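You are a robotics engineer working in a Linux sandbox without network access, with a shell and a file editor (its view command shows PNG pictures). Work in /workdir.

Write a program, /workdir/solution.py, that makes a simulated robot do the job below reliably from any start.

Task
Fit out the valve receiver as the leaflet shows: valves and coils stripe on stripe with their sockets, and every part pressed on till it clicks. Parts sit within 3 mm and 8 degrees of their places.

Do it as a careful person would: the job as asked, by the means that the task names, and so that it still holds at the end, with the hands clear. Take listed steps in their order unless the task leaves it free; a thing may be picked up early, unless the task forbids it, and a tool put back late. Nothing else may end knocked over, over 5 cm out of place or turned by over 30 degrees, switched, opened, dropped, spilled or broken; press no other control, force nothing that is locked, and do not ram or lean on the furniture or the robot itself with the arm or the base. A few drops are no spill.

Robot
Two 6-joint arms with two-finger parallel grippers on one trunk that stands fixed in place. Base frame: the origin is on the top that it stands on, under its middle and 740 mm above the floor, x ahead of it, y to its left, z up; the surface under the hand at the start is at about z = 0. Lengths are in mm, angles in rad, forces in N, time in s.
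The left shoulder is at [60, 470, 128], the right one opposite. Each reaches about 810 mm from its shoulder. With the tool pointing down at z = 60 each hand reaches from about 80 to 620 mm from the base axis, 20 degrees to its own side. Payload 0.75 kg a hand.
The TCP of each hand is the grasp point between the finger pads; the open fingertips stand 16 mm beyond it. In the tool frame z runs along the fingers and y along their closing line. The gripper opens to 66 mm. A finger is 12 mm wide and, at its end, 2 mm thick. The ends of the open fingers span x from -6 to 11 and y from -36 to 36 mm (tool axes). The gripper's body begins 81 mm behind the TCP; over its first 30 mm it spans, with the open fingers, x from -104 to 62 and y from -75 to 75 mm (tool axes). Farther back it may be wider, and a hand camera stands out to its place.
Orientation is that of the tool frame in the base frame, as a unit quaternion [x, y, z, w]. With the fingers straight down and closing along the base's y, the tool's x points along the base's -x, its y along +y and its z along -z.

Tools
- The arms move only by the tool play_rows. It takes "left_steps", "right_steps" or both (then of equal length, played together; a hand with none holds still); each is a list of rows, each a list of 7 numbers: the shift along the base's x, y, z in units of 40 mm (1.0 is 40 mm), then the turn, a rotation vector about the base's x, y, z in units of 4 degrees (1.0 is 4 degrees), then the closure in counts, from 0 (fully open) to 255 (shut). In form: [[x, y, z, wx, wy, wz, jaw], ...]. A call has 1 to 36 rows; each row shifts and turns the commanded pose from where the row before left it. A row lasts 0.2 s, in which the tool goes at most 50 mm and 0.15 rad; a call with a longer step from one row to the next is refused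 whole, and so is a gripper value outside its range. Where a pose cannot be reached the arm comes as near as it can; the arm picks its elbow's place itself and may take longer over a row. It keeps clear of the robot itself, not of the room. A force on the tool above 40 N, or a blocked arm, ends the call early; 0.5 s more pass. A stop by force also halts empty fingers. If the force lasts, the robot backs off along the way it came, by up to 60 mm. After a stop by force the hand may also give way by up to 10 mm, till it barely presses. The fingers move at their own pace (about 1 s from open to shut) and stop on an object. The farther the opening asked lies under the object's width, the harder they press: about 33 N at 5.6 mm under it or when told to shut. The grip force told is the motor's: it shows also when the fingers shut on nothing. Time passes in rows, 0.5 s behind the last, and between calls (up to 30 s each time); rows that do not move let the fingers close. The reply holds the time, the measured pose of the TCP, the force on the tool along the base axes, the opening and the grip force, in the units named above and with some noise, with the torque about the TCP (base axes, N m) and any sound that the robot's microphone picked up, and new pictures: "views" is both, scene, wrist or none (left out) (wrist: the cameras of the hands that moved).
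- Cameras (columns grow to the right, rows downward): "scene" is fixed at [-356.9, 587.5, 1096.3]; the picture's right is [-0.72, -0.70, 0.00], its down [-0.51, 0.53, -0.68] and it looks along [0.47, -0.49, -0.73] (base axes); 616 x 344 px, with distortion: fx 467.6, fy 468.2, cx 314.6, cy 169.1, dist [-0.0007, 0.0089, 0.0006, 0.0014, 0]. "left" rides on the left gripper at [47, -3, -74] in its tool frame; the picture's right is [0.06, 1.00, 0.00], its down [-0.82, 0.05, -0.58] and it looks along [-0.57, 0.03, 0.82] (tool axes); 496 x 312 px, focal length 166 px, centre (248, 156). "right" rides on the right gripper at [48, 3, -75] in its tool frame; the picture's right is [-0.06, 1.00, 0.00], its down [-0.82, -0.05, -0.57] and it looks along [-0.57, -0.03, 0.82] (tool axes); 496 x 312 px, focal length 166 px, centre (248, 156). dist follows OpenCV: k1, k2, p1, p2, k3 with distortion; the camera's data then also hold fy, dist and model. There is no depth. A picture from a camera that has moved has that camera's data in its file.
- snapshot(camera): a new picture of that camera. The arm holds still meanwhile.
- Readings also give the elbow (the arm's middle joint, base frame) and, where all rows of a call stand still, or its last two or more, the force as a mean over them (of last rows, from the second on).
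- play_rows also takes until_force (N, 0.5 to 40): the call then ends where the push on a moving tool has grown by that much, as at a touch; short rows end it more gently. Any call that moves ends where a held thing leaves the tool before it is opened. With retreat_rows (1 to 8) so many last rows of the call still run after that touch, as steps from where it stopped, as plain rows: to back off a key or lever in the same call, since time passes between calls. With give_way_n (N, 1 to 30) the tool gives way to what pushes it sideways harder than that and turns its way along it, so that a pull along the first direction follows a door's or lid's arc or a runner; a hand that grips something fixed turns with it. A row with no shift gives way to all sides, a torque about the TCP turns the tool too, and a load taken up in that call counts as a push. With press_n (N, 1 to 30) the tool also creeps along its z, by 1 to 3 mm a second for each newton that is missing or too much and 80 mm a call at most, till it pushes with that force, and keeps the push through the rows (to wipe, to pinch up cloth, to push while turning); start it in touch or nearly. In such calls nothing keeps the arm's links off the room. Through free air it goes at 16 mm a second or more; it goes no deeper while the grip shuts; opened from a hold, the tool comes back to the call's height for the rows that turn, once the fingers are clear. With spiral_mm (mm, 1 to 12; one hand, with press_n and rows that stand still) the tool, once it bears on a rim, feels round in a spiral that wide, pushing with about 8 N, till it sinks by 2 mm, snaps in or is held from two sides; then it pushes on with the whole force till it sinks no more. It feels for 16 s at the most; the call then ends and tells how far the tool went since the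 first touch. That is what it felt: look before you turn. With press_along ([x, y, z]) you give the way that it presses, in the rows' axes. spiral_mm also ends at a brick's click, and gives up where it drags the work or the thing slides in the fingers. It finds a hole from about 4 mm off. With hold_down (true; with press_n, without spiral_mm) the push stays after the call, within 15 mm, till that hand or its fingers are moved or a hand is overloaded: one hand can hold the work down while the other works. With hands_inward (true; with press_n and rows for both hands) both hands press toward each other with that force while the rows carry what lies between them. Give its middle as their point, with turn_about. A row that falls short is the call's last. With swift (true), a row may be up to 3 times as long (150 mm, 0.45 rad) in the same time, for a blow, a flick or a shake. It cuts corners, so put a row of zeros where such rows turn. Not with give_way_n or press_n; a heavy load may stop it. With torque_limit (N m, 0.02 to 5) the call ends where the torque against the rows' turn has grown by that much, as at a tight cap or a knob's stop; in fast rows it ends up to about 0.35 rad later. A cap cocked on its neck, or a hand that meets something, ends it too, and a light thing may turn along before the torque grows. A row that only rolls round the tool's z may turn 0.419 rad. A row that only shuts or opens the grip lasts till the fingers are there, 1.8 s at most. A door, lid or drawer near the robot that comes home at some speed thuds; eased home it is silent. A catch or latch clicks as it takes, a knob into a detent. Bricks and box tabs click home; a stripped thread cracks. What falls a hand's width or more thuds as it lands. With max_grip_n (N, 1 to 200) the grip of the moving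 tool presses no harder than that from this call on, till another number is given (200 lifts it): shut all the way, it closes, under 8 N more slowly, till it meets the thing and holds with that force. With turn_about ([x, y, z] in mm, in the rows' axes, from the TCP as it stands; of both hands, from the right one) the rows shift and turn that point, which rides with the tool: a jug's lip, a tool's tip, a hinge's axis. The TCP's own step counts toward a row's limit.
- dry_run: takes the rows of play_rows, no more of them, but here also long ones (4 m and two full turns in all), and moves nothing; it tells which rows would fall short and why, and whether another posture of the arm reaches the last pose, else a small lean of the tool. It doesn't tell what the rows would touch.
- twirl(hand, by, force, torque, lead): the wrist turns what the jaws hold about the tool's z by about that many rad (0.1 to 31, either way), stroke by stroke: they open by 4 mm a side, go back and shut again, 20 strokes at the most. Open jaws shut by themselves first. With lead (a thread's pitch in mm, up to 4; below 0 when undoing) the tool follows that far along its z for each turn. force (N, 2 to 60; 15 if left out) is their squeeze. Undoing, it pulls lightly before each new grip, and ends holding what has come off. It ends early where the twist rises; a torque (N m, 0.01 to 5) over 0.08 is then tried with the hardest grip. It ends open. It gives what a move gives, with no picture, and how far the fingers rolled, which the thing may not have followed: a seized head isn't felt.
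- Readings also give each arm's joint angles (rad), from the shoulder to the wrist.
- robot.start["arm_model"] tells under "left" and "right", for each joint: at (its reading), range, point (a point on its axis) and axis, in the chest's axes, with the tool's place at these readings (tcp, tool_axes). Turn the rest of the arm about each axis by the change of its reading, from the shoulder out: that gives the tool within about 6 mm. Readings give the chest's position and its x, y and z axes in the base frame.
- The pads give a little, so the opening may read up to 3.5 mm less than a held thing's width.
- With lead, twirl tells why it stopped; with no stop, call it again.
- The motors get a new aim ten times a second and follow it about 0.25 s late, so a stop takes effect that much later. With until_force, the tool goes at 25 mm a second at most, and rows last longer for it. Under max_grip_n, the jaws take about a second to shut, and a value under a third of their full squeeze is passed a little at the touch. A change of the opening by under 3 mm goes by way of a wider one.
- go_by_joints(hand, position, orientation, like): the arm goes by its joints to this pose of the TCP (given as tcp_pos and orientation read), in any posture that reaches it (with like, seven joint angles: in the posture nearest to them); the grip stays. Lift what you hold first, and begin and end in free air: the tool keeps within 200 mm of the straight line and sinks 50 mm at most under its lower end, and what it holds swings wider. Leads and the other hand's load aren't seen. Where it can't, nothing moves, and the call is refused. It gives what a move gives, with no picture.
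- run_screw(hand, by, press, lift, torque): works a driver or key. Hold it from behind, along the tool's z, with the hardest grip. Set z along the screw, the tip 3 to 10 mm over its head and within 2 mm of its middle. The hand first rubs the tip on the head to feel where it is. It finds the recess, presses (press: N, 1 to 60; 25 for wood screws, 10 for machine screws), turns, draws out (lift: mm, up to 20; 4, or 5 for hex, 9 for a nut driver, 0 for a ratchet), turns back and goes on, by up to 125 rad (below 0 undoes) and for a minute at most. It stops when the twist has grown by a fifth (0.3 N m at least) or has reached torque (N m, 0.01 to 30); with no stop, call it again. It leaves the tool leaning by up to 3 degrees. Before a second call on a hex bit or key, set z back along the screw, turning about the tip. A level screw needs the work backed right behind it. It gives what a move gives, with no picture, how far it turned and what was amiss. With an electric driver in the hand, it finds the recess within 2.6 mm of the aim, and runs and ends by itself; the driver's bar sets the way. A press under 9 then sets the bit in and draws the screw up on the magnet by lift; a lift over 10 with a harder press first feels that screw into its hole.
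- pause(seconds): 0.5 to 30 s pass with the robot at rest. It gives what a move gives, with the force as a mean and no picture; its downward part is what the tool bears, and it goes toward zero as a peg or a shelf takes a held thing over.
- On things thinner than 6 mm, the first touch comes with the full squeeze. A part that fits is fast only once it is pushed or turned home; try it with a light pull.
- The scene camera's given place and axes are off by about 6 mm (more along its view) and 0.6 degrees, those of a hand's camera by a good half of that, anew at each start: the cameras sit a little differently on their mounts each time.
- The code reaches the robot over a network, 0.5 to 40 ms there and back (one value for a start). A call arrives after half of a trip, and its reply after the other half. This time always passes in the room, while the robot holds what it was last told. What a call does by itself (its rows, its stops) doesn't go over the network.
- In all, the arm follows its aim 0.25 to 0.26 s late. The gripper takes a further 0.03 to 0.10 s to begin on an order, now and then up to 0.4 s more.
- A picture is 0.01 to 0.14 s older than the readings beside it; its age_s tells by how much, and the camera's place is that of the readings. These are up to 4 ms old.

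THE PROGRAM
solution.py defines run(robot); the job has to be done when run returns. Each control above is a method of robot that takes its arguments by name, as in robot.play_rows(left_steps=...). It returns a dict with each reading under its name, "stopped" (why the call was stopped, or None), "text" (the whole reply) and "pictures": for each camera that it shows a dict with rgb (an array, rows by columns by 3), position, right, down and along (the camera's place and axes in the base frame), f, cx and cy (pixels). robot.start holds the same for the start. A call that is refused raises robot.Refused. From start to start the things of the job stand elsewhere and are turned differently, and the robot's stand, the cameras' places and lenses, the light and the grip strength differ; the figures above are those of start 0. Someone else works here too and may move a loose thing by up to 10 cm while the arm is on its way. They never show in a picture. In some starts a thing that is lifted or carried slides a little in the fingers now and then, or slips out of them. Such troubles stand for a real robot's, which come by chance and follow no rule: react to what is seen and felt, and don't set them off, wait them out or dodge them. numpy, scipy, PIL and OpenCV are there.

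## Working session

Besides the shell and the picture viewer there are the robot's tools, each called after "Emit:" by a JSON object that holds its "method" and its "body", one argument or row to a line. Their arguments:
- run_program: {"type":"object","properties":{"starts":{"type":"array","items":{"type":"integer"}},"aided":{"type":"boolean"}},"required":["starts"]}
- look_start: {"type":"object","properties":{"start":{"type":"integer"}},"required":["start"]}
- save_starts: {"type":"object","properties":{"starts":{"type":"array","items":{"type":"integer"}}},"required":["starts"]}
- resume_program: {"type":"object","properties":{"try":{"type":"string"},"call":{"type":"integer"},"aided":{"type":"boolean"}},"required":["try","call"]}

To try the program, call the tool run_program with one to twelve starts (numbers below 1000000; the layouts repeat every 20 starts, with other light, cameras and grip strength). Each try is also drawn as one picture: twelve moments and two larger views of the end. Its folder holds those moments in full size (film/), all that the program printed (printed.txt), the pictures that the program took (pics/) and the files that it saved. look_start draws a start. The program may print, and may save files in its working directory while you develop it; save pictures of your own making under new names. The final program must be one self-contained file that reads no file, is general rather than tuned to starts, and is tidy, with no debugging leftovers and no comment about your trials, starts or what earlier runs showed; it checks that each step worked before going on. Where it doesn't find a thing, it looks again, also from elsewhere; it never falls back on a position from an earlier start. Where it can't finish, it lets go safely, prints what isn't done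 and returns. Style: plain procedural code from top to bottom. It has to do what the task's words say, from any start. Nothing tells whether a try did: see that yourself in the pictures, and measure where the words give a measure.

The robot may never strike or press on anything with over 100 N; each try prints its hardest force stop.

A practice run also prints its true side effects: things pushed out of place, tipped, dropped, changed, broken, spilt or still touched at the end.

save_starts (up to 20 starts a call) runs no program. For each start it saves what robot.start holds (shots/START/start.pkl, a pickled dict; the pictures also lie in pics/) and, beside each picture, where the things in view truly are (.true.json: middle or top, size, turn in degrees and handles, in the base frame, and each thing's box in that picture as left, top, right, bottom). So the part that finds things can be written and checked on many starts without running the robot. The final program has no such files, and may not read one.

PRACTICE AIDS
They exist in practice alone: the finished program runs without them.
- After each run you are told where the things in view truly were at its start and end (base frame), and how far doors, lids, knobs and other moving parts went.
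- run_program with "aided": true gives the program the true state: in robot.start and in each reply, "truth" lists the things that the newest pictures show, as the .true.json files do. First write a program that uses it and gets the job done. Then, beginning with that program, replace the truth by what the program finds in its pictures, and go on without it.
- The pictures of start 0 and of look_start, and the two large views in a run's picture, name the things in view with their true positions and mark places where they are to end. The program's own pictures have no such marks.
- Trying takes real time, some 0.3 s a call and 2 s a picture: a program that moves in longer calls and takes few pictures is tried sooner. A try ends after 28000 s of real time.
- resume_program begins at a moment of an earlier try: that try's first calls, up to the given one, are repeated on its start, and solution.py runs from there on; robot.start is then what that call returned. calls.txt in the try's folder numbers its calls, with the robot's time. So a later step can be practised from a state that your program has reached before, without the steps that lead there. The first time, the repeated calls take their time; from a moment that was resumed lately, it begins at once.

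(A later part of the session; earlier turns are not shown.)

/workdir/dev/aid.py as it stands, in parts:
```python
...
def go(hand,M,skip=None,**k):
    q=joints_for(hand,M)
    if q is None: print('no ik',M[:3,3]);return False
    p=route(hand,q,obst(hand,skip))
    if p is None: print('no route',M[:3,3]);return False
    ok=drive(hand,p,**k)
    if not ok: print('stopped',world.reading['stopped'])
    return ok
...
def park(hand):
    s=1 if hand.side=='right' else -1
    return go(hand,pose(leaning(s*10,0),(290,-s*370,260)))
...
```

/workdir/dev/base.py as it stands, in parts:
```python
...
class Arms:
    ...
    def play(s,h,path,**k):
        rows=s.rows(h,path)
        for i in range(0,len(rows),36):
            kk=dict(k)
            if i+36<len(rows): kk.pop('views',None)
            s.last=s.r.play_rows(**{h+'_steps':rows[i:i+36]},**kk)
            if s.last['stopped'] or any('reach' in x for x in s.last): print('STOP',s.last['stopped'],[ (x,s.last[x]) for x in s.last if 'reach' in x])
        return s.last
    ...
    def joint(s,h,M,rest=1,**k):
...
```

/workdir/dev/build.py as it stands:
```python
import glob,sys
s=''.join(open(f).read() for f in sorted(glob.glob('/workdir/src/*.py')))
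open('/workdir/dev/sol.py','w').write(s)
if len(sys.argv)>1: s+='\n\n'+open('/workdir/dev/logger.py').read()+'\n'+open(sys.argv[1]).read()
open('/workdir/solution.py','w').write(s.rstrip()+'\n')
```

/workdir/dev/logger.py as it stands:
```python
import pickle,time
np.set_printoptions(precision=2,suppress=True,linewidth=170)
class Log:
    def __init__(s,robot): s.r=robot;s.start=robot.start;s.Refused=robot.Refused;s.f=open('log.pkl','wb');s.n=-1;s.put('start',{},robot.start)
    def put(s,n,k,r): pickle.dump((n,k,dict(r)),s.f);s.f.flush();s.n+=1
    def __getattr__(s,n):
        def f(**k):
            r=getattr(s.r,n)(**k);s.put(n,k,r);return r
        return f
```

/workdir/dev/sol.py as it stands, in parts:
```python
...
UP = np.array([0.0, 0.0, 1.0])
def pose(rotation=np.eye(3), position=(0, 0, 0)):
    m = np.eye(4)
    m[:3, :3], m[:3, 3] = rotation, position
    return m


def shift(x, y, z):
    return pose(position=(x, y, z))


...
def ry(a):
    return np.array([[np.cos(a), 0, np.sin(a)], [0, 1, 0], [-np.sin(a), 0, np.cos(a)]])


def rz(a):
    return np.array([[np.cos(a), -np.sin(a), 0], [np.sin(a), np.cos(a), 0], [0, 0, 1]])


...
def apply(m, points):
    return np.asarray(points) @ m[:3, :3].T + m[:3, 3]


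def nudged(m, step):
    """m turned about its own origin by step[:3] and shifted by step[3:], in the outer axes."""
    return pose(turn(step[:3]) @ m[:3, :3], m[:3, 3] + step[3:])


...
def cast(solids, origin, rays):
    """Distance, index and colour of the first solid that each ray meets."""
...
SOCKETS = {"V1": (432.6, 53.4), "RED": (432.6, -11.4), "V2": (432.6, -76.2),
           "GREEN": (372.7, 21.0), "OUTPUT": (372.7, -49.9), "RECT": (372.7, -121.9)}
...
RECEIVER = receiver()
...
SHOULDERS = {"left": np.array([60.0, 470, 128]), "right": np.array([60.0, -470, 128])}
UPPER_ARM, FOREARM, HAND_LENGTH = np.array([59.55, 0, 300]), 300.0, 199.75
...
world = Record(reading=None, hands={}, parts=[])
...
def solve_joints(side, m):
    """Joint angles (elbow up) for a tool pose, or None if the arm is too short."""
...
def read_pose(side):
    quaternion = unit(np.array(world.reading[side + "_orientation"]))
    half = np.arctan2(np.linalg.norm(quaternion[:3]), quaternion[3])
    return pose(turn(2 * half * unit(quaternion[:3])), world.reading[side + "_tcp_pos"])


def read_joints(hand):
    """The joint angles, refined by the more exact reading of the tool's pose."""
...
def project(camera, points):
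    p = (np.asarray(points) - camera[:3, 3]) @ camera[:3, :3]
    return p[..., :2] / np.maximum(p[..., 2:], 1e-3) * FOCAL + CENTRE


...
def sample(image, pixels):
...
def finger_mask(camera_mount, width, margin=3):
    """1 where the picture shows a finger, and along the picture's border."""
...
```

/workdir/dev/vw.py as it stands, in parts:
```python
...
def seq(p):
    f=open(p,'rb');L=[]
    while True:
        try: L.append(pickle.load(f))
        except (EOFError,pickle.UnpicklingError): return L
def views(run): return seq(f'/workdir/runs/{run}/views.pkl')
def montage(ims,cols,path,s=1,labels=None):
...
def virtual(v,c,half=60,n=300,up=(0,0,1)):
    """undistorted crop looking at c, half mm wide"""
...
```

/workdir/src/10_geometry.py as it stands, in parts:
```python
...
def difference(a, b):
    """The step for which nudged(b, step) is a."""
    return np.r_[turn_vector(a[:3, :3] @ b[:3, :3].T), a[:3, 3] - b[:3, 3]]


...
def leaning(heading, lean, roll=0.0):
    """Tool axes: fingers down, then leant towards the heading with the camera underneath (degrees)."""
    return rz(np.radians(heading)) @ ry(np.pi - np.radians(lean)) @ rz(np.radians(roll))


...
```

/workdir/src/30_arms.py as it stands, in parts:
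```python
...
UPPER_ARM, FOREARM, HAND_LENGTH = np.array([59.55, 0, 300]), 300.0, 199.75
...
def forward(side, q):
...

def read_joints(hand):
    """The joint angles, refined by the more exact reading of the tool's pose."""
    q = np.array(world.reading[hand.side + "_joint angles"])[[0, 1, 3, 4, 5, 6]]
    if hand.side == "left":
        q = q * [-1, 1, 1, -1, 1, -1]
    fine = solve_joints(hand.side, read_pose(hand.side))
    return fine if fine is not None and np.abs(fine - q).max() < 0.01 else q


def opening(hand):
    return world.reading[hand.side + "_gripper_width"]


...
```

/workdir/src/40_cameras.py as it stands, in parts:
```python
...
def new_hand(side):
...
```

View /workdir/v/a.png

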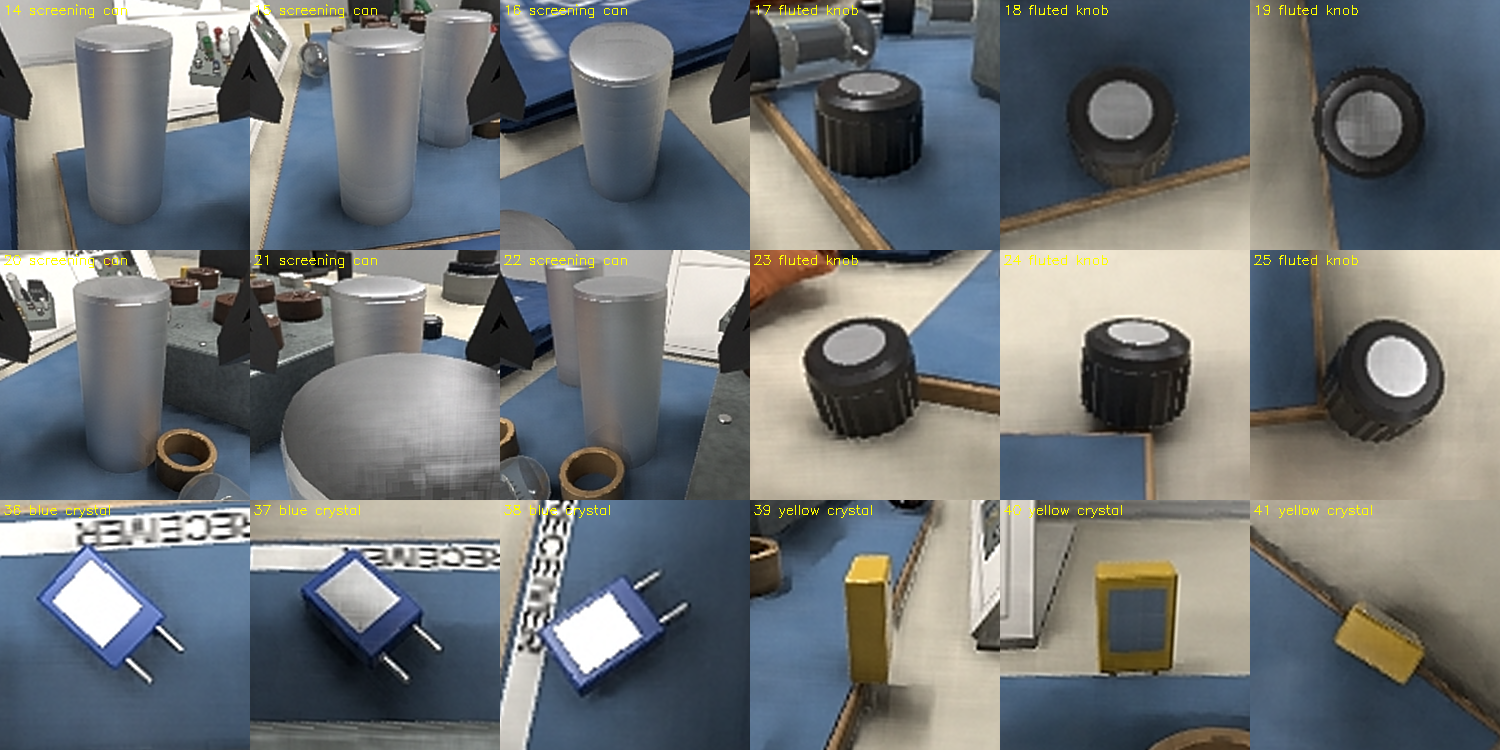

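View /workdir/v/b.png

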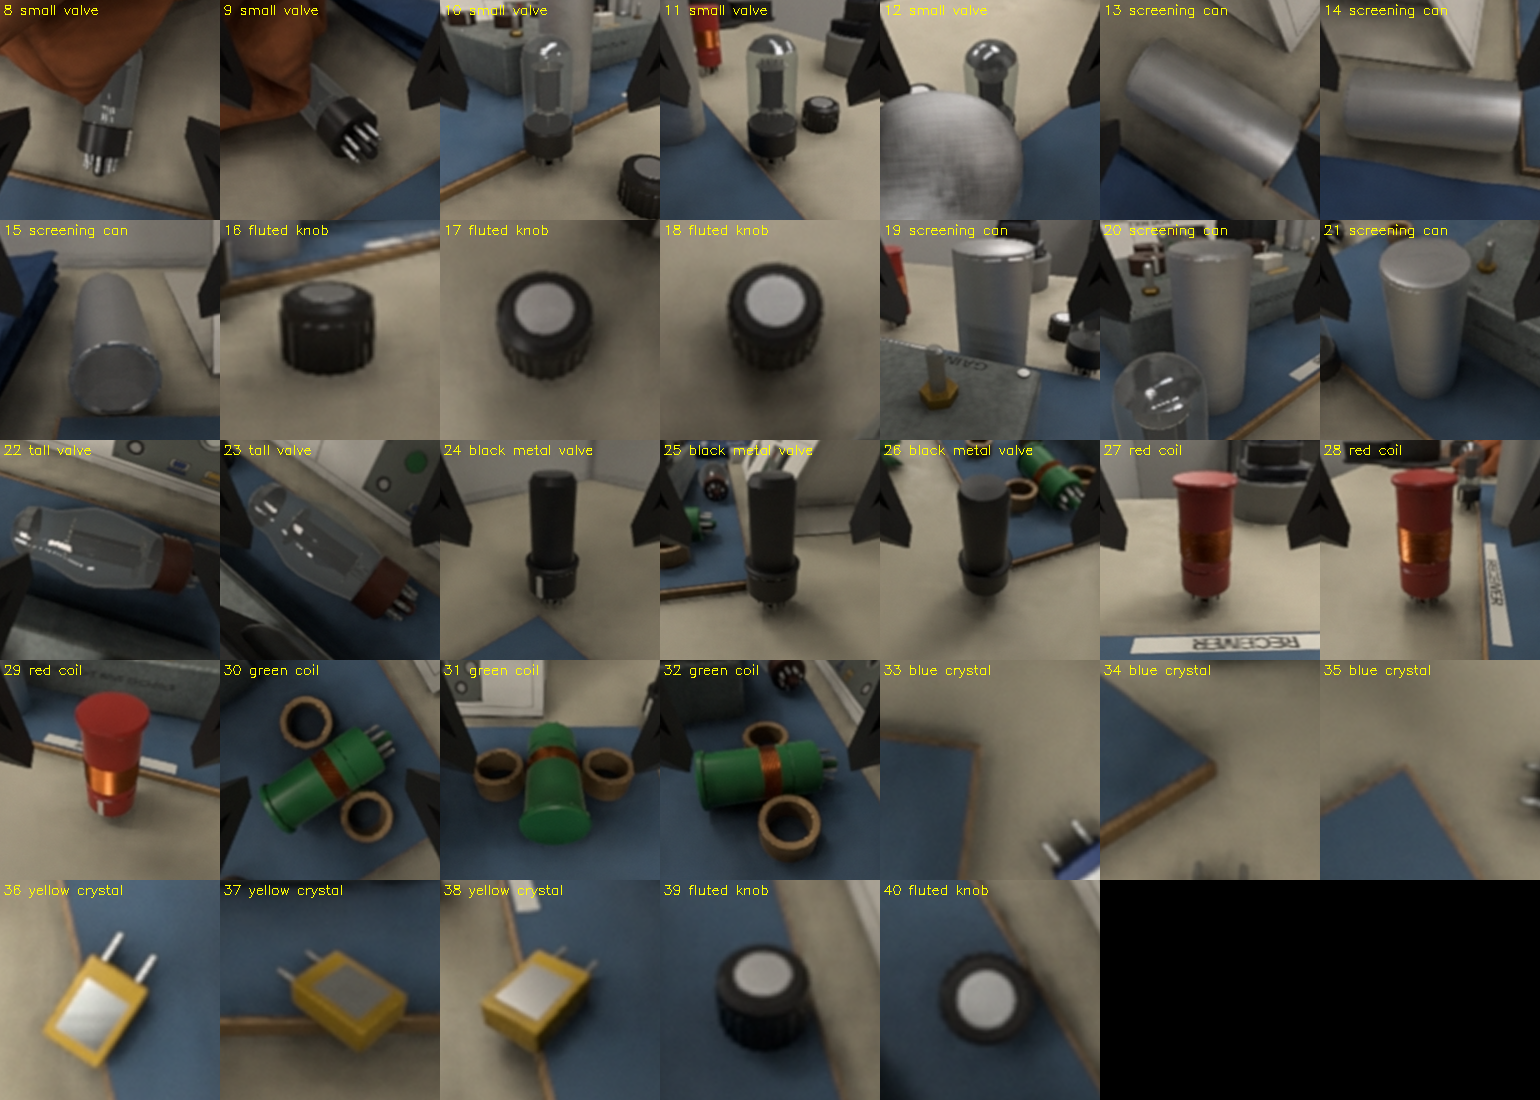

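```bash
cd /workdir
cat > dev/fric.py <<'E'
import sys;sys.path.insert(0,'/workdir/dev')
from vw import seq
import sol
from sol import *
np.set_printoptions(precision=1,suppress=True,linewidth=170)
def data(run):
    L=seq(f'/workdir/runs/{run}/log.pkl');out=[]
    for side in('left','right'):
        h=Record(side=side);world.reading=L[0][2];cmd=read_pose(side);q=read_joints(h);qc=solve_joints(side,cmd)
        for i,(n,k,r) in enumerate(L):
            if n!='play_rows' or side+'_steps' not in k: continue
            world.reading=r;path=[qc]
            for row in k[side+'_steps']:
                cmd=nudged(cmd,np.r_[np.radians(row[3:6])*4,np.array(row[:3])*40]);x=solve_joints(side,cmd);path.append(path[-1] if x is None else x)
            q0=q;q=read_joints(h);qc=path[-1]
            out.append(dict(i=i,side=side,path=np.array(path),q0=q0,q=q,qc=qc,text=r['text'],keys=[x for x in r if 'reach' in x or 'short' in x],F=r[side+'_ft_force'],t=r['time']))
    return out
if __name__=='__main__':
    D=data('006_start2')
    for d in D[:45]:
        print(d['i'],d['side'][0],len(d['path'])-1,'dcmd',(d['path'][-1]-d['path'][-2])*1e3,'dq',(d['q']-d['q0'])*1e3,'e',(d['q']-d['qc'])*1e3,d['keys'])
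E
python3 dev/fric.py
```

```text
1 l 7 dcmd [  72.1 -102.5  130.8    1.2  -27.4   87.1] dq [ 526.  -726.8  907.6    2.6 -182.1  632.4] e [ 17.    4.9 -16.8 -10.1  14.1  18.5] []
3 l 8 dcmd [-66.5  89.7 -90.5   0.2   1.8 -44.7] dq [-548.3  720.8 -696.8    5.8   -4.2 -374.9] e [  1.8 -14.7  14.3  -5.4   3.5   3.4] []
5 l 6 dcmd [ -9.2  -5.6  27.1   9.4 -96.1  75.9] dq [ -48.9  -33.3  169.    48.6 -569.4  472.4] e [  8.4  14.1   1.5 -14.8  10.7  12.8] []
7 l 12 dcmd [  5.   -3.2  -6.6  -4.6  39.4 121.2] dq [  69.5  -24.8 -112.7  -80.   491.4 1460. ] e [  6.2  41.  -31.6 -18.3  41.1   4.5] []
9 l 18 dcmd [ -14.1   -0.8    9.5   18.1  -17.  -132.4] dq [ -294.     -9.8   177.4   430.3  -282.7 -2448.5] e [-1.6 -0.9  2.6  0.4  1.4  4. ] []
11 l 10 dcmd [ 77.4 -64.9  48.8 -38.4  34.   85.2] dq [ 798.  -636.2  462.2 -394.5  361.5  868.4] e [  5.3   5.2 -22.7  -3.9  10.1  10.1] []
21 l 7 dcmd [-36.4  92.2 -15.8 -44.2 -48.1 -95.8] dq [-261.7  652.9 -103.9 -291.7 -341.5 -688.9] e [  4.5 -18.9   3.4  13.1  16.7  -4.3] []
22 l 1 dcmd [  8.9 -46.8  39.8 -15.2 -12.6  24.7] dq [  3.3 -21.4  30.  -16.7 -17.8  16.6] e [ -1.1   6.5  -6.3  11.6  11.5 -12.3] []
23 l 1 dcmd [ -7.9  28.  -26.8   8.2   9.2  -9.2] dq [-3.2 -0.1 -4.4  4.  -1.2 -6.7] e [  3.7 -21.6  16.    7.4   1.1  -9.8] []
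25 l 14 dcmd [  -0.    90.7   47.   -32.9 -108.2   30.7] dq [-105.9 -304.9  503.7   97.5 -700.8 1351.3] e [ 17.1 -19.9  -2.7 -25.   23.4  33.8] []
26 l 1 dcmd [-15.4 -33.7   8.2  57.5 -27.1 -73.5] dq [-11.7 -13.2   7.9  33.1 -30.1 -50.1] e [ 20.9   0.6  -3.  -49.3  20.3  57.2] []
27 l 1 dcmd [-2.4 27.7 -0.2 10.1 12.3 -8.4] dq [ -9.1   7.4   1.   29.6   8.3 -31.2] e [ 14.2 -19.8  -1.8 -29.8  16.2  34.3] []
29 l 13 dcmd [ 17.   27.8 -31.5 -21.9  43.2 140. ] dq [ 199.8  274.8 -437.1 -234.8  635.  1662.4] e [  2.4  -0.4 -11.9   6.1  43.1  -6. ] []
30 l 1 dcmd [-15.6 -44.1  41.4  23.1 -43.4 -28.8] dq [ -8.1 -21.9  31.   12.6 -41.  -21.2] e [  9.9  21.8 -22.3  -4.4  45.5   1.7] []
31 l 1 dcmd [  8.3  27.8 -25.1  -0.1  16.    9.5] dq [ 3.   6.8 -9.8  1.8  5.  10. ] e [ 4.6  0.8 -7.  -2.6 34.5  2.1] []
33 l 14 dcmd [  -0.4   79.8   51.7   27.3 -101.   -44.8] dq [-615.3 -210.   259.5  598.3 -447.6  467.7] e [ -7.2  -7.6 -27.2  -4.9  61.8  -2. ] []
34 l 1 dcmd [ -5.2 -28.7  10.4  33.4 -17.8 -39.9] dq [ -4.   -8.    9.7  25.5 -19.1 -34.3] e [ -6.   13.2 -27.9 -12.8  60.5   3.6] []
35 l 1 dcmd [-0.6 27.6 -0.2  4.8  9.7 -3.2] dq [-1.   1.9  6.1  4.9  4.5 -0.6] e [ -6.5 -12.5 -21.5 -12.7  55.3   6.3] []
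37 l 14 dcmd [ -0.   45.2  66.  -17.4 -96.6  45.6] dq [ 346.3  189.9 -242.6 -638.3  378.6 -699.6] e [  9.1  -6.8 -18.9  -4.7  48.7   5.4] []
38 l 1 dcmd [  1.4 -34.1  14.4 -25.7 -16.3  23.4] dq [ -0.6  -7.1  10.6 -19.8 -13.1  19.1] e [  7.2  20.2 -22.8   1.2  51.9   1. ] []
39 l 1 dcmd [ 1.4 27.9  1.3 -4.9 -0.8  3.3] dq [  1.7   2.1   4.2 -10.3  -8.    6.5] e [  7.5  -5.5 -19.9  -4.2  44.6   4.3] []
41 l 13 dcmd [   0.3   83.7   50.4   13.5 -105.5  -18.3] dq [ -286.3  -221.1   288.4   503.8  -413.4 -1949.7] e [ 12.  -21.9  -9.8 -29.9  23.   35.3] []
42 l 1 dcmd [ 25.6 -45.1  29.6 -48.3 -43.8  49.8] dq [ 18.  -27.7  36.6 -33.  -49.4  35.1] e [  4.4  -4.5  -2.7 -14.5  17.5  20.5] []
43 l 1 dcmd [  0.2  27.7 -25.7  -9.5  16.4   8.5] dq [  3.9   6.3  -6.2 -20.8   3.6  20.3] e [  8.  -26.   16.8 -25.9   4.7  32.4] []
45 l 9 dcmd [  -0.1   56.6   60.1  131.3  -96.5 -146.9] dq [ 418.8  138.6 -130.9  654.8 -228.  -834.4] e [  7.5 -19.2  -6.4 -45.9   6.   50.8] []
46 l 1 dcmd [  0.9 -33.4   5.2 -10.7  -8.4  16.4] dq [  4.8  -7.    4.7 -22.8 -13.8  35.4] e [ 11.3   7.3  -6.9 -58.    0.6  69.8] []
48 l 18 dcmd [ 29.7  30.5 -27.5 -74.3  42.3 153.2] dq [  485.    373.1  -554.4 -1451.3   866.7  2717.1] e [  5.9   0.5  -0.8   4.3  24.7 -10. ] []
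49 l 1 dcmd [-15.5 -45.6  29.4  25.6 -35.6  16.3] dq [-12.9 -13.8   8.8  15.2 -22.   21.3] e [  8.5  32.2 -21.4  -6.1  38.3  -4.9] []
50 l 1 dcmd [ 7.8 -1.6  1.3  1.9 -3.7 -9.3] dq [ 4.3 -1.6  3.3  2.8 -2.9 -7.4] e [  5.   32.3 -19.4  -5.2  39.2  -3.1] []
52 l 30 dcmd [   0.    -0.6  117.8   -4.5 -111.1  -37.5] dq [ -543.8   199.1  -513.7  1090.    388.8 -3635. ] e [ -2.7  -3.1 -15.3  17.1  23.    6. ] []
53 l 1 dcmd [ 10.5 -75.2  82.4  11.3 -81.6 -33.6] dq [  3.5 -44.2  83.    4.9 -82.9 -31.9] e [ -9.8  27.9 -14.7  10.7  21.6   7.8] []
54 l 1 dcmd [-8.  -3.3 -0.  -7.8 11.2 -3.1] dq [-1.5 -7.   8.4 -2.1  2.8 -8.4] e [-3.2 24.2 -6.3 16.4 13.2  2.5] []
56 l 12 dcmd [  0.   28.5  64.3 -15.1 -83.2 -43.8] dq [-629.   293.1 -192.1  122.1  341.7 -570.5] e [ -6.3   7.1 -24.5  18.7  25.7  15.4] []
57 l 1 dcmd [ 16.9   5.  -29.8 -16.8  16.    9.6] dq [ 12.8   2.4  -1.5 -12.9   3.6   1.6] e [-10.3   4.5   3.8  22.6  13.3   7.4] []
58 l 1 dcmd [-8.1 -0.3 -7.7 -2.7  1.8 -9.2] dq [  0.7  -1.4  -9.2 -10.    4.3  -9.4] e [-1.6  3.4  2.3 15.2 15.9  7.2] []
60 l 15 dcmd [ -0.1  59.6  54.8  -0.3 -86.3   2.3] dq [ 224.3 -501.6  629.5 -467.  -641.5 1620.7] e [  0.8 -22.8   9.6   1.    1.    4.8] []
61 l 1 dcmd [-24.3 -35.3  24.   39.2 -45.7 -23.1] dq [-24.1  -8.3  27.8  38.3 -47.6 -27.5] e [ 1.   4.2 13.4  0.1 -0.9  0.5] []
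62 l 1 dcmd [  8.   27.9 -18.1 -15.5  11.4  12.1] dq [  3.4  -2.1   2.2 -11.5  -3.2   9.5] e [ -3.7 -25.8  33.7   4.1 -15.4  -2.1] []
64 l 13 dcmd [  0.   27.6  71.4  -9.  -89.1 -22. ] dq [ -56.2  273.7 -374.9  146.   431.3 1319.2] e [  8.5 -19.1  10.3 -13.6   5.8  13.2] []
65 l 1 dcmd [ -4.4 -39.4  19.6  30.5 -25.9  -8.6] dq [ -4.1  -1.2  10.6  27.7 -20.6 -12.7] e [  8.7  19.1   1.3 -16.4  11.1   9.2] []
66 l 1 dcmd [ 0.1 -7.8  6.7 -8.2 -3.9  8.9] dq [-0.9 -7.3  4.2 -5.4 -3.2  8.3] e [  7.8  19.6  -1.2 -13.7  11.8   8.6] []
68 l 16 dcmd [  -0.2   56.6   62.2 -129.8 -100.7  144.1] dq [  621.8  -574.7   898.5  -899.6 -1191.6   544.1] e [ 14.5  -9.6  -4.9 -28.2  34.3  43.3] []
69 l 1 dcmd [-10.2 -29.2   3.1 -13.6  -2.9  18.1] dq [ -6.4  -8.7   4.3 -15.7  -5.6  12.8] e [ 18.3  10.8  -3.7 -30.3  31.6  37.9] []
70 l 1 dcmd [  8.4  27.6 -17.6   6.    9.4   5.7] dq [  0.3   1.1  -2.7  18.3   3.6 -12.6] e [ 10.2 -15.6  11.2 -18.   25.8  19.6] []
72 l 15 dcmd [  0.   18.   85.1  10.6 -81.4  64.1] dq [  191.9   672.3 -1070.5    80.5  1294.7  1011.5] e [ -4.3   4.1 -23.4  -5.8  36.4 -18.1] []
```

```bash
cd /workdir; cat > dev/fric2.py <<'E'
import sys;sys.path.insert(0,'/workdir/dev')
from vw import seq
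from sol import *
from scipy.optimize import least_squares
np.set_printoptions(precision=1,suppress=True,linewidth=170)
def frames(side,q):
    R=rz(q[0]);p=SHOULDERS[side];ax=[UP,R[:,1],R[:,1]];R=R@ry(q[1]);e=p+R@UPPER_ARM;R=R@ry(q[2]);w=e+R[:,2]*FOREARM;ax.append(R[:,2]);R=R@rz(q[3]);ax.append(R[:,1]);R=R@ry(q[4]);ax.append(R[:,2]);R=R@rz(q[5])
    return np.array(ax),p,e,w,R
def basis(side,q):
    ax,p,e,w,R=frames(side,q);g=np.array([0,0,-1.])
    T=lambda v,j:np.cross(v,g)@ax[j]
    B=np.zeros((6,4))
    for j in range(1,6):
        B[j]=[T(e-p,j)/300*(j<2),T(w-e,j)/300*(j<3),T(R[:,2],j),T(R[:,0],j)]
    return B
def load(run):
    L=seq(f'/workdir/runs/{run}/log.pkl');out=[]
    for side in('left','right'):
        h=Record(side=side);world.reading=L[0][2];c0=read_pose(side);calls=[]
        for i,(n,k,r) in enumerate(L):
            if n!='play_rows' or side+'_steps' not in k: continue
            world.reading=r;calls.append((np.array(k[side+'_steps']),read_joints(h),i))
        out.append((side,c0,calls))
    return out
def paths(side,c0,calls):
    cmd=c0;qc=solve_joints(side,cmd);P=[]
    for rows,q,i in calls:
        path=[qc]
        for row in rows:
            cmd=nudged(cmd,np.r_[np.radians(row[3:6])*4,np.array(row[:3])*40]);x=solve_joints(side,cmd);path.append(path[-1] if x is None else x)
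        qc=path[-1];P.append(np.array(path))
    return P
if __name__=='__main__':
  for run in('006_start2','006_start19'):
    for side,c0,calls in load(run):
        calls=calls[:60]
        def res(x,show=False):
            c=nudged(pose(np.diag([-1.,1,-1]),c0[:3,3]),x[:6]*[.01,.01,.01,1,1,1]);P=paths(side,c,calls);w=x[6:12]*1e-3;K=x[12:].reshape(6,4)*1e-3;out=[]
            q=P[0][0].copy()
            for path,(rows,qm,i) in zip(P,calls):
                for a in path[1:]:
                    a=a+(basis(side,a)*K).sum(1);q=np.clip(q,a-w,a+w)
                out.append((qm-q)*1e3);q=qm.copy()
            out=np.array(out)
            return out if show else np.r_[out.ravel(),x[12:]*.01,x[:6]*.1]
        s=least_squares(res,np.r_[np.zeros(6),4,14,9,4,4.5,4.5,np.zeros(24)],loss='soft_l1',f_scale=2,max_nfev=12,diff_step=None,x_scale=1.0)
        r=res(s.x,True);print(run,side,'c0',s.x[:6],'play',s.x[6:12],'\n',s.x[12:].reshape(6,4)[1:].tolist().__repr__()[:0],s.x[12:].reshape(6,4)[1:].ravel(),'rms',np.sqrt((r**2).mean(0)),'med',np.median(np.abs(r),0),flush=True)
        if side=='left' and run=='006_start2':
            for k in range(8,30): print(calls[k][2],len(calls[k][0]),r[k])
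E
time python3 dev/fric2.py
```

```text
006_start2 left c0 [-0.4 -0.5 -0.7  0.1  0.8  8.3] play [ 2.6 13.9  8.   3.1  5.1  2.1] 
  [20.8  6.9  4.6  2.5  0.   7.5 -1.  -2.   0.  -0.  10.1  0.5  0.   0.  12.7  1.2  0.   0.   0.  13. ] rms [2.7 4.6 6.3 5.8 4.8 7.4] med [1.7 2.4 2.5 2.2 2.6 2.7]
23 1 [ 1.5 -0.1 -4.2  3.  -1.2 -5.2]
25 14 [ 1.4  8.7 -0.2  1.6 -3.3 -0.4]
26 1 [  5.    1.7   0.1 -12.9  -6.   15.1]
27 1 [-1.5  7.4  0.5  5.5  0.9 -6.6]
29 13 [-1.2  0.8 -2.9  3.2  5.8 -3.1]
30 1 [ 0.7 -3.9  2.9 -0.3 -3.1 -0.7]
31 1 [ 0.7  2.4  2.1  1.4 -3.5  4.1]
33 14 [ -7.8   0.8   1.7   5.9   0.2 -13.1]
34 1 [ -4.   -6.    1.6   1.   -1.7 -10.3]
35 1 [-2.1 -3.7  6.1  1.1  4.1 -3.9]
37 14 [ 3.1 -1.2  1.6 -2.2  2.9  2.1]
38 1 [-0.6 -2.1 -1.4  2.9  5.  -1. ]
39 1 [ 1.5  0.3  0.6 -2.8 -1.5  2.1]
41 13 [  0.7   9.3 -11.4  -2.    8.8   3.1]
42 1 [ -2.6  -1.2  -3.2   9.4   1.1 -10.2]
43 1 [ 1.3  4.5 -0.2 -3.1 -0.8  3.1]
45 9 [  3.2   4.3  -9.9 -18.9   6.4  17.4]
46 1 [  4.8   2.7  -9.4 -28.7   0.3  35.4]
48 18 [ 1.9 -4.   5.4  0.7 -4.1 -1.5]
49 1 [-0.8  0.1  2.1 -3.9 -2.7  3.9]
50 1 [ 0.7  0.2  3.3 -2.9 -1.8  1.3]
52 30 [ -0.3  -9.5 -14.2   0.4  13.4   2.7]
006_start2 right c0 [ 0.6 -0.5  0.5 -0.6  0.1  8. ] play [ 2.9 12.   7.6  3.4  4.1  2.3] 
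  [ 16.6   8.1   6.3   0.6  -0.   10.5  -7.9  -3.2   0.    0.    6.8  -1.4  -0.    0.   15.4   1.8   0.    0.    0.  -27.7] rms [2.9 4.6 4.9 3.3 4.  5.3] med [1.9 2.6 2.3 1.7 2.  2.4]
006_start19 left c0 [-0.4 -0.2 -0.4 -0.6  0.5  8.2] play [ 2.1 13.6 10.2  2.4  5.   2.6] 
  [ 13.6   6.6   7.9  -1.7  -0.   12.2   5.3   5.9   0.    0.   10.1   1.4  -0.   -0.   -1.7  -3.4   0.    0.    0.  -14.4] rms [3.6 4.4 5.5 4.6 4.4 6. ] med [2.3 2.3 3.  2.1 2.8 2.7]
006_start19 right c0 [ 0.3 -0.1  0.4 -0.1  0.   4.6] play [ 2.5 12.3  9.8  2.9  7.6  2.6] 
  [20.3  5.5  6.6  2.8 -0.  10.4 -0.4 -0.9  0.  -0.   4.6 -0.  -0.  -0.   6.5  0.2  0.   0.   0.  25.2] rms [3.6 5.1 7.4 3.5 5.5 5.5] med [2.1 2.7 2.6 1.8 3.  2.9]
real	4m37.718s
user	4m41.439s
sys	0m0.164s
```

```bash
cd /workdir; cat > dev/exp2.py <<'E'
exec(open('/workdir/dev/aid.py').read())
np.set_printoptions(precision=1,suppress=True,linewidth=170)
def jstep(hand,dq,rest=0,n=1):
    q=read_joints(hand);s=difference(forward(hand.side,q+dq),forward(hand.side,q))/n
    play(hand,[[*s[3:]/40,*np.degrees(s[:3])/4,hand.jaw]]*n+[[0]*6+[hand.jaw]]*rest)
    return (read_joints(hand)-q)*1e3
def run(r):
    global robot
    robot=Log(r);world.reading=r.start
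    for h in SHOULDERS: world.hands[h]=new_hand(h)
    L=world.hands['left'];R=world.hands['right'];park(R)
    go(L,pose(leaning(-50,25),(400,20,190)))
    def creep():
        q=read_joints(L)
        for t in(.5,.5,1,3):
            world.reading=robot.pause(seconds=t);print('  creep',t,(read_joints(L)-q)*1e3)
    creep()
    print('big',jstep(L,np.array([.04,.04,.04,.04,.04,.04])));creep()
    for k in range(4): print('+2',jstep(L,np.ones(6)*.002))
    creep()
    for k in range(12): print('-4',jstep(L,-np.ones(6)*.004))
    creep()
    for k in range(3): print('-1',jstep(L,-np.ones(6)*.001))
    for k in range(6): print('+8 rest',jstep(L,np.ones(6)*.008,rest=2))
    for j in range(6): print('joint',j,jstep(L,np.eye(6)[j]*.004,rest=1))
    for k in range(4):
        s=(-1)**(k+1);print('rev slow',s,jstep(L,s*np.ones(6)*.05,rest=2,n=4))
    for k in range(4):
        s=(-1)**(k+1);print('rev fast',s,jstep(L,s*np.ones(6)*.05,rest=2,n=1))
E
python3 dev/build.py dev/exp2.py
```

```text
(no output)
```

Emit:
{"method": "run_program", "body": {
  "starts": [2]
}}

```text
start 2: the program crashed; ended at 11 s after 7 calls; force stops 0; side effects: none; picture: runs/007_start2/film.png
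truly, at the start (base frame, mm): small valve middle [305.0, 188.0, 24.0], turned 71.0 degrees; small valve middle [227.0, 119.0, 24.0], turned 104.0 degrees; tall valve middle [512.0, -55.0, 30.0], turned 97.0 degrees; black metal valve middle [176.0, -136.0, 42.0], turned -115.0 degrees; red coil middle [236.0, -180.0, 24.0], turned -88.0 degrees; green coil middle [420.0, -402.0, 16.0], turned 15.0 degrees; blue crystal middle [247.0, -80.0, 14.0], turned -46.0 degrees; screening can middle [472.0, 191.0, 56.0], turned -90.0 degrees; fluted knob middle [230.0, 54.0, 20.0], turned 1.0 degrees; screening can middle [406.0, 127.0, 56.0], turned 66.0 degrees; fluted knob middle [197.0, 221.0, 15.0], turned 13.0 degrees; receiver chassis middle [374.0, -64.0, 65.0], turned -90.0 degrees; blue work board middle [374.0, -64.0, 13.0], turned -90.0 degrees; receiver leaflet middle [656.0, -56.0, 133.0], turned -89.0 degrees; orange t-shirt middle [278.0, 398.0, 51.0], its own corners (two of the hem, then the upper outer ends) [[279.0, 484.0, 1.0], [250.0, 446.0, 2.0], [187.0, 320.0, 1.0], [207.0, 464.0, 1.0]], the middle of its top edge [241.0, 344.0, 77.0], 11% lying open; folded blue t-shirt middle [582.0, 387.0, 29.0], turned -89.0 degrees
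truly, at the end (base frame, mm): small valve middle [305.0, 188.0, 24.0], turned 71.0 degrees; small valve middle [227.0, 119.0, 24.0], turned 104.0 degrees; tall valve middle [512.0, -55.0, 30.0], turned 97.0 degrees; black metal valve middle [176.0, -136.0, 42.0], turned -115.0 degrees; red coil middle [236.0, -180.0, 24.0], turned -88.0 degrees; green coil middle [420.0, -402.0, 16.0], turned 15.0 degrees; blue crystal middle [247.0, -80.0, 14.0], turned -46.0 degrees; yellow crystal middle [535.0, -301.0, 20.0], turned 95.0 degrees; screening can middle [472.0, 191.0, 56.0], turned -90.0 degrees; fluted knob middle [230.0, 54.0, 20.0], turned 1.0 degrees; screening can middle [406.0, 127.0, 56.0], turned 66.0 degrees; fluted knob middle [197.0, 221.0, 15.0], turned 13.0 degrees; receiver chassis middle [374.0, -64.0, 65.0], turned -90.0 degrees; blue work board middle [374.0, -64.0, 13.0], turned -90.0 degrees; green t-shirt middle [329.0, -518.0, 42.0], its own corners (two of the hem, then the upper outer ends) [[293.0, -397.0, 2.0], [195.0, -551.0, 11.0], [265.0, -576.0, 11.0], [343.0, -464.0, 1.0]], the middle of its top edge [277.0, -623.0, 8.0], 12% lying open; receiver leaflet middle [656.0, -56.0, 133.0], turned -89.0 degrees
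  creep 0.5 [ 0.7  0.3  2.7 -1.8 -5.8  3.8]
  creep 0.5 [ 0.4  2.2 -0.1 -0.8 -2.3  3.3]
  creep 1 [ 0.8  1.5  1.5 -3.3 -4.   6.1]
  creep 3 [ 0.6  3.2  1.7 -2.3 -3.2  5.7]
Traceback (most recent call last):
  File "solution.py", line 719, in run
    print('big',jstep(L,np.array([.04,.04,.04,.04,.04,.04])));creep()
                ~~~~~^^^^^^^^^^^^^^^^^^^^^^^^^^^^^^^^^^^^^^^
  File "solution.py", line 706, in jstep
    play(hand,[[*s[3:]/40,*np.degrees(s[:3])/4,hand.jaw]]*n+[[0]*6+[hand.jaw]]*rest)
    ~~~~^^^^^^^^^^^^^^^^^^^^^^^^^^^^^^^^^^^^^^^^^^^^^^^^^^^^^^^^^^^^^^^^^^^^^^^^^^^^
  File "solution.py", line 369, in play
    world.reading = robot.play_rows(**{hand.side + "_steps": rows}, **options)
                    ~~~~~~~~~~~~~~~^^^^^^^^^^^^^^^^^^^^^^^^^^^^^^^^^^^^^^^^^^^
  File "solution.py", line 699, in f
    r=getattr(s.r,n)(**k);s.put(n,k,r);return r
Refused: row 1 steps farther than a row can; nothing moved
```

```bash
cd /workdir; python3 - <<'E'
import sys;sys.path.insert(0,'/workdir/dev')
from vw import *
L=seq('runs/007_start2/log.pkl')
for n,k,r in L[-6:]:
    print(n,r['time'],r['left_tcp_pos'],r['left_orientation'],r['left_joint angles'],r['left_elbow'],r['right_tcp_pos'],r['right_orientation'],r['right_joint angles'])
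print(L[0][2]['pictures']['left']['position'],L[0][2]['pictures']['left']['along'])
E
```

```text
play_rows 1.9 [334.2, 113.2, 272.4] [0.004, 1.0, 0.005, -0.004] [0.915, 0.377, 0.0, 0.897, 0.0, 1.881, 0.908] [161.6, 338.4, 386.6] [289.3, -368.0, 264.4] [-0.086, 0.996, 0.01, 0.001] [0.403, -0.356, 0.0, 1.812, 0.019, 1.677, 0.23]
play_rows 4.2 [399.6, 21.8, 183.0] [0.415, 0.886, -0.092, 0.185] [0.927, 0.442, 0.0, 1.155, -0.012, 1.129, 0.052] [169.3, 325.5, 373.4] [288.4, -368.5, 264.2] [-0.087, 0.996, 0.01, 0.002] [0.403, -0.36, 0.0, 1.817, 0.019, 1.676, 0.23]
pause 5.2 [400.0, 21.4, 182.3] [0.416, 0.885, -0.093, 0.186] [0.927, 0.442, 0.0, 1.159, -0.01, 1.124, 0.049] [169.3, 325.5, 373.4] [288.3, -368.5, 264.1] [-0.087, 0.996, 0.01, 0.002] [0.403, -0.36, 0.0, 1.817, 0.019, 1.676, 0.23]
pause 6.2 [400.0, 21.4, 182.0] [0.416, 0.885, -0.092, 0.185] [0.927, 0.442, 0.0, 1.159, -0.01, 1.124, 0.049] [168.0, 325.4, 376.2] [288.2, -368.6, 264.1] [-0.087, 0.996, 0.01, 0.002] [0.403, -0.361, 0.0, 1.819, 0.019, 1.676, 0.23]
pause 7.7 [399.8, 21.3, 181.9] [0.417, 0.885, -0.093, 0.185] [0.927, 0.442, 0.0, 1.161, -0.01, 1.124, 0.049] [168.0, 325.4, 376.2] [288.1, -368.6, 264.0] [-0.087, 0.996, 0.01, 0.002] [0.403, -0.361, 0.0, 1.819, 0.019, 1.676, 0.23]
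pause 11.2 [399.8, 21.4, 180.8] [0.417, 0.885, -0.092, 0.184] [0.927, 0.443, 0.0, 1.161, -0.01, 1.122, 0.049] [169.5, 324.9, 372.7] [287.9, -368.7, 263.8] [-0.087, 0.996, 0.01, 0.002] [0.403, -0.361, 0.0, 1.82, 0.017, 1.676, 0.23]
[286.4 110.3 347.4] [ 0.5678  0.0399 -0.8222]
```

```bash
cd /workdir; python3 - <<'E'
s=open('src/30_arms.py').read()
a=s.index('def read_joints(hand):');b=s.index('def opening(hand):')
s=s[:a]+'''def jacobian(side, q):
    """How the tool is nudged by each joint."""
    upper, fore = rz(q[0]) @ ry(q[1]), rz(q[0]) @ ry(q[1] + q[2])
    tip = forward(side, q)
    axes = np.array([UP, upper[:, 1], upper[:, 1], fore[:, 2], (fore @ rz(q[3]))[:, 1], tip[:3, 2]])
    wrist = tip[:3, 3] - HAND_LENGTH * tip[:3, 2]
    points = np.array([SHOULDERS[side]] * 2 + [SHOULDERS[side] + upper @ UPPER_ARM] + [wrist] * 3)
    return np.vstack([axes.T, np.cross(axes, tip[:3, 3] - points).T])


def read_joints(hand):
    """The joint angles, refined by the more exact reading of the tool's position."""
    q = np.array(world.reading[hand.side + "_joint angles"])[[0, 1, 3, 4, 5, 6]]
    if hand.side == "left":
        q = q * [-1, 1, 1, -1, 1, -1]
    weight = np.array([1, 1, 1, 0.008, 0.008, 0.008])
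    slope = jacobian(hand.side, q) * weight[:, None]
    miss = difference(read_pose(hand.side), forward(hand.side, q)) * weight
    return q + np.linalg.solve(slope.T @ slope + np.eye(6), slope.T @ miss)


'''+s[b:]
open('src/30_arms.py','w').write(s)
s=open('dev/exp2.py').read()
s=s.replace("np.array([.04,.04,.04,.04,.04,.04])))","np.ones(6)*.04,n=2))").replace("s*np.ones(6)*.05,rest=2,n=1","s*np.ones(6)*.05,rest=2,n=2").replace("rest=2,n=4","rest=2,n=8")
open('dev/exp2.py','w').write(s)
E
python3 dev/build.py dev/exp2.py
```

```text
(no output)
```

Emit:
{"method": "run_program", "body": {
  "starts": [2]
}}

```text
start 2: the program ran to its end; ended at 74 s after 58 calls; force stops 0; side effects: none; picture: runs/008_start2/film.png
truly, at the start (base frame, mm): small valve middle [305.0, 188.0, 24.0], turned 71.0 degrees; small valve middle [227.0, 119.0, 24.0], turned 104.0 degrees; tall valve middle [512.0, -55.0, 30.0], turned 97.0 degrees; black metal valve middle [176.0, -136.0, 42.0], turned -115.0 degrees; red coil middle [236.0, -180.0, 24.0], turned -88.0 degrees; green coil middle [420.0, -402.0, 16.0], turned 15.0 degrees; blue crystal middle [247.0, -80.0, 14.0], turned -46.0 degrees; screening can middle [472.0, 191.0, 56.0], turned -90.0 degrees; fluted knob middle [230.0, 54.0, 20.0], turned 1.0 degrees; screening can middle [406.0, 127.0, 56.0], turned 66.0 degrees; fluted knob middle [197.0, 221.0, 15.0], turned 13.0 degrees; receiver chassis middle [374.0, -64.0, 65.0], turned -90.0 degrees; blue work board middle [374.0, -64.0, 13.0], turned -90.0 degrees; receiver leaflet middle [656.0, -56.0, 133.0], turned -89.0 degrees; orange t-shirt middle [278.0, 398.0, 51.0], its own corners (two of the hem, then the upper outer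 ends) [[279.0, 484.0, 1.0], [250.0, 446.0, 2.0], [187.0, 320.0, 1.0], [207.0, 464.0, 1.0]], the middle of its top edge [241.0, 344.0, 77.0], 11% lying open; folded blue t-shirt middle [582.0, 387.0, 29.0], turned -89.0 degrees
truly, at the end (base frame, mm): small valve middle [305.0, 188.0, 24.0], turned 71.0 degrees; small valve middle [227.0, 119.0, 24.0], turned 104.0 degrees; tall valve middle [512.0, -55.0, 30.0], turned 97.0 degrees; black metal valve middle [176.0, -136.0, 42.0], turned -115.0 degrees; red coil middle [236.0, -180.0, 24.0], turned -88.0 degrees; green coil middle [420.0, -402.0, 16.0], turned 15.0 degrees; blue crystal middle [247.0, -80.0, 14.0], turned -46.0 degrees; yellow crystal middle [535.0, -301.0, 20.0], turned 95.0 degrees; screening can middle [472.0, 191.0, 56.0], turned -90.0 degrees; fluted knob middle [230.0, 54.0, 20.0], turned 1.0 degrees; screening can middle [406.0, 127.0, 56.0], turned 66.0 degrees; fluted knob middle [197.0, 221.0, 15.0], turned 13.0 degrees; receiver chassis middle [374.0, -64.0, 65.0], turned -90.0 degrees; blue work board middle [374.0, -64.0, 13.0], turned -90.0 degrees; green t-shirt middle [329.0, -518.0, 42.0], its own corners (two of the hem, then the upper outer ends) [[293.0, -397.0, 2.0], [195.0, -551.0, 11.0], [265.0, -576.0, 11.0], [343.0, -464.0, 1.0]], the middle of its top edge [277.0, -623.0, 8.0], 12% lying open; receiver leaflet middle [656.0, -56.0, 133.0], turned -89.0 degrees
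  creep 0.5 [-0.1 -0.3  2.3  0.8 -2.1 -0. ]
  creep 0.5 [-0.2 -0.4  3.5  0.7 -2.8 -0.1]
  creep 1 [-0.3  0.4  3.3  0.7 -3.4 -0.1]
  creep 3 [-0.3  1.3  4.9  0.7 -4.2 -0.2]
big [40.3 40.  31.9 36.2 38.9 45.1]
  creep 0.5 [-0.2  3.2 -0.2  0.7  7.1 -0.5]
  creep 0.5 [-0.2  3.4 -0.1  0.7  7.  -0.5]
  creep 1 [-0.1  4.2 -1.2  0.8  7.6 -0.4]
  creep 3 [ 0.   4.7 -1.2  0.8  7.3 -0.4]
+2 [ 0.9 -0.1 11.5 -0.9 -7.5  2.2]
+2 [0.6 0.4 0.3 6.1 2.4 1. ]
+2 [ 0.2 -0.1  3.7  1.4 -0.5  1.7]
+2 [ 3.7 -0.   6.8 -1.5  1.9  5.4]
  creep 0.5 [-0.2  1.  -0.5  1.1  3.8 -2.9]
  creep 0.5 [-0.2  1.4 -1.1  1.1  4.7 -2.9]
  creep 1 [-0.3  1.5 -1.   2.1  4.6 -3.2]
  creep 3 [-0.1  2.6 -2.   1.7  5.5 -3.1]
-4 [-0.1 -0.1 -1.8  0.2  0.2 -0.9]
-4 [ -1.8  -0.6   0.6  -7.  -10.4  -3. ]
-4 [-4.5 -0.3  0.2 -4.1 -5.5 -5.2]
-4 [-4.2  0.2 -8.3 -4.   1.5 -3.9]
-4 [-6.8 -0.6 -0.4 -1.6 -6.3 -8.6]
-4 [ -4.7   0.4 -10.8  -2.1   1.4  -4.8]
-4 [-2.4 -0.5 -0.4 -2.1 -8.6 -3.1]
-4 [-5.4 -0.8 -3.4 -2.6 -1.8 -5.7]
-4 [-6.  -7.7 -5.3 -1.2 -8.9 -7.6]
-4 [ -1.1  -2.5  -5.9 -11.6  -3.8  -2. ]
-4 [-5.8 -1.1 -6.6 -0.6 -2.8 -4.7]
-4 [-5.1 -0.6 -6.6 -0.4  0.1 -6.5]
  creep 0.5 [ 0.1 -0.3 -1.3  0.4  0.4  0.1]
  creep 0.5 [ 0.  -1.1 -1.9 -0.4  0.4  0. ]
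  creep 1 [-0.  -2.  -2.   0.  -0.1 -0. ]
  creep 3 [-0.8 -3.9 -3.3  0.4 -0.6  0. ]
-1 [ 0.1 -0.2 -0.4 -0.3  0.2 -1.2]
-1 [ 0.4  0.2 -1.2 -3.4 -4.9  0.9]
-1 [-0.1 -0.4 -0.2  0.2 -0.5 -0.9]
+8 rest [ 5.8 -0.1  1.8 -0.3  1.9  9.3]
+8 rest [ 7.5 -0.9 23.1  8.   3.3  8.9]
+8 rest [ 7.7 -0.   7.8  7.4  5.1  7.8]
+8 rest [ 8.6  0.5  4.9  7.8  9.1 11.6]
+8 rest [ 8.6 10.8  0.7  5.1 22.8  7.7]
+8 rest [6.9 5.2 9.2 6.5 7.  7.3]
joint 0 [ 3.8  0.4  3.7  0.7 -3.9  0.4]
joint 1 [-0.4 -0.   9.4  0.7 -8.   0.9]
joint 2 [ 0.   0.2 -0.3  6.9  8.5 -1.2]
joint 3 [ 0.1  0.9 -0.  -0.4  0.6  0.1]
joint 4 [ 0.1  0.5 -0.9  0.   0.6  0.1]
joint 5 [ 0.   0.8 -0.4  0.  -0.6  0. ]
rev slow -1 [-44.9 -19.3 -48.7 -42.  -44.1 -49. ]
rev slow 1 [42.1 11.  58.8 39.9 45.2 53.1]
rev slow -1 [-44.  -20.9 -42.9 -44.1 -45.6 -50.7]
rev slow 1 [45.1  9.3 48.7 38.3 38.3 53.8]
rev fast -1 [-42.2 -30.6 -27.6 -48.4 -50.  -45.2]
rev fast 1 [46.6 16.4 45.  42.9 55.7 51.8]
rev fast -1 [-50.2 -20.7 -39.9 -43.7 -55.6 -56.4]
rev fast 1 [54.5 24.2 36.7 43.9 50.  58.5]
```

```bash
cd /workdir
cat > dev/unw.py <<'E'
import sys;sys.path.insert(0,'/workdir/dev')
from vw import *
from sol import *
def unwrap(V,M,r,z0,z1,occ=[],minq=.2,res=4):
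    a=np.radians(np.arange(0,360,1.));z=np.arange(z1,z0,-1/res)
    n=np.stack([np.cos(a),np.sin(a),0*a],1);P=apply(M,n[None]*r+z[:,None,None]*UP);N=n@M[:3,:3].T
    acc=np.zeros(P.shape);W=np.zeros(P.shape[:2])+1e-12
    for v in V:
        if v['q']<minq: continue
        cam=v['camera'];to=cam[:3,3]-P;d=np.linalg.norm(to,axis=2);c=(to*N).sum(2)/d;px=project(cam,P)
        ok=(sample(finger_mask(v['mount'],v['width']),px)<.1)&((-to@cam[:3,2])>10)
        if occ: ok&=(cast(occ,cam[:3,3],(-to/d[...,None]).reshape(-1,3))[0].reshape(d.shape)>d-2)
        w=ok*np.maximum(c,0)**6/(d/100)**6
        acc+=w[...,None]*sample(v['rgb'].astype(np.float32),px);W+=w
    return (acc/W[...,None]).astype(np.uint8)
if __name__=='__main__':
    ims=[];lab=[]
    for run in('006_start2','006_start19'):
        V=views(run)
        for k,(x,y) in SOCKETS.items():
            ims.append(unwrap(V,shift(x,y,0),17.5,55,78,RECEIVER,res=3));lab.append(run[-2:]+k)
    for run,idx in(('006_start2',(29,30,31)),('006_start19',(24,25,26)),('006_start19',(27,28,29)),('006_start19',(10,11,12))):
        V=[views(run)[i] for i in idx];c=V[0]['tag'][1];t=[t for v in V for t in v['truth'] if np.allclose(t['centre'],c,atol=3)][0];print(t)
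        ims.append(unwrap(V,pose(rz(np.radians(t['yaw'])),(c[0],c[1],0)),14.5,8,34,minq=0,res=3));lab.append(t['name'])
    montage(ims,3,'/workdir/v/a.png',1.2,lab)
E
python3 dev/build.py; python3 dev/unw.py
```

```text
{'name': 'black metal valve', 'centre': [176.0, -136.0, 42.0], 'size': [32.0, 32.0, 84.0], 'yaw': -115.0, 'tilt': 0, 'foot_top_z': [0.0, 84.0]}
{'name': 'black metal valve', 'centre': [543.0, -372.0, 42.0], 'size': [32.0, 32.0, 84.0], 'yaw': -159.0, 'tilt': 0, 'foot_top_z': [0.0, 84.0]}
{'name': 'red coil', 'centre': [179.0, -83.0, 40.0], 'size': [33.0, 33.0, 80.0], 'yaw': -95.0, 'tilt': 0, 'foot_top_z': [0.0, 80.0]}
{'name': 'small valve', 'centre': [202.0, 104.0, 41.0], 'size': [30.0, 30.0, 82.0], 'yaw': -37.0, 'tilt': 0, 'foot_top_z': [0.0, 82.0]}
```

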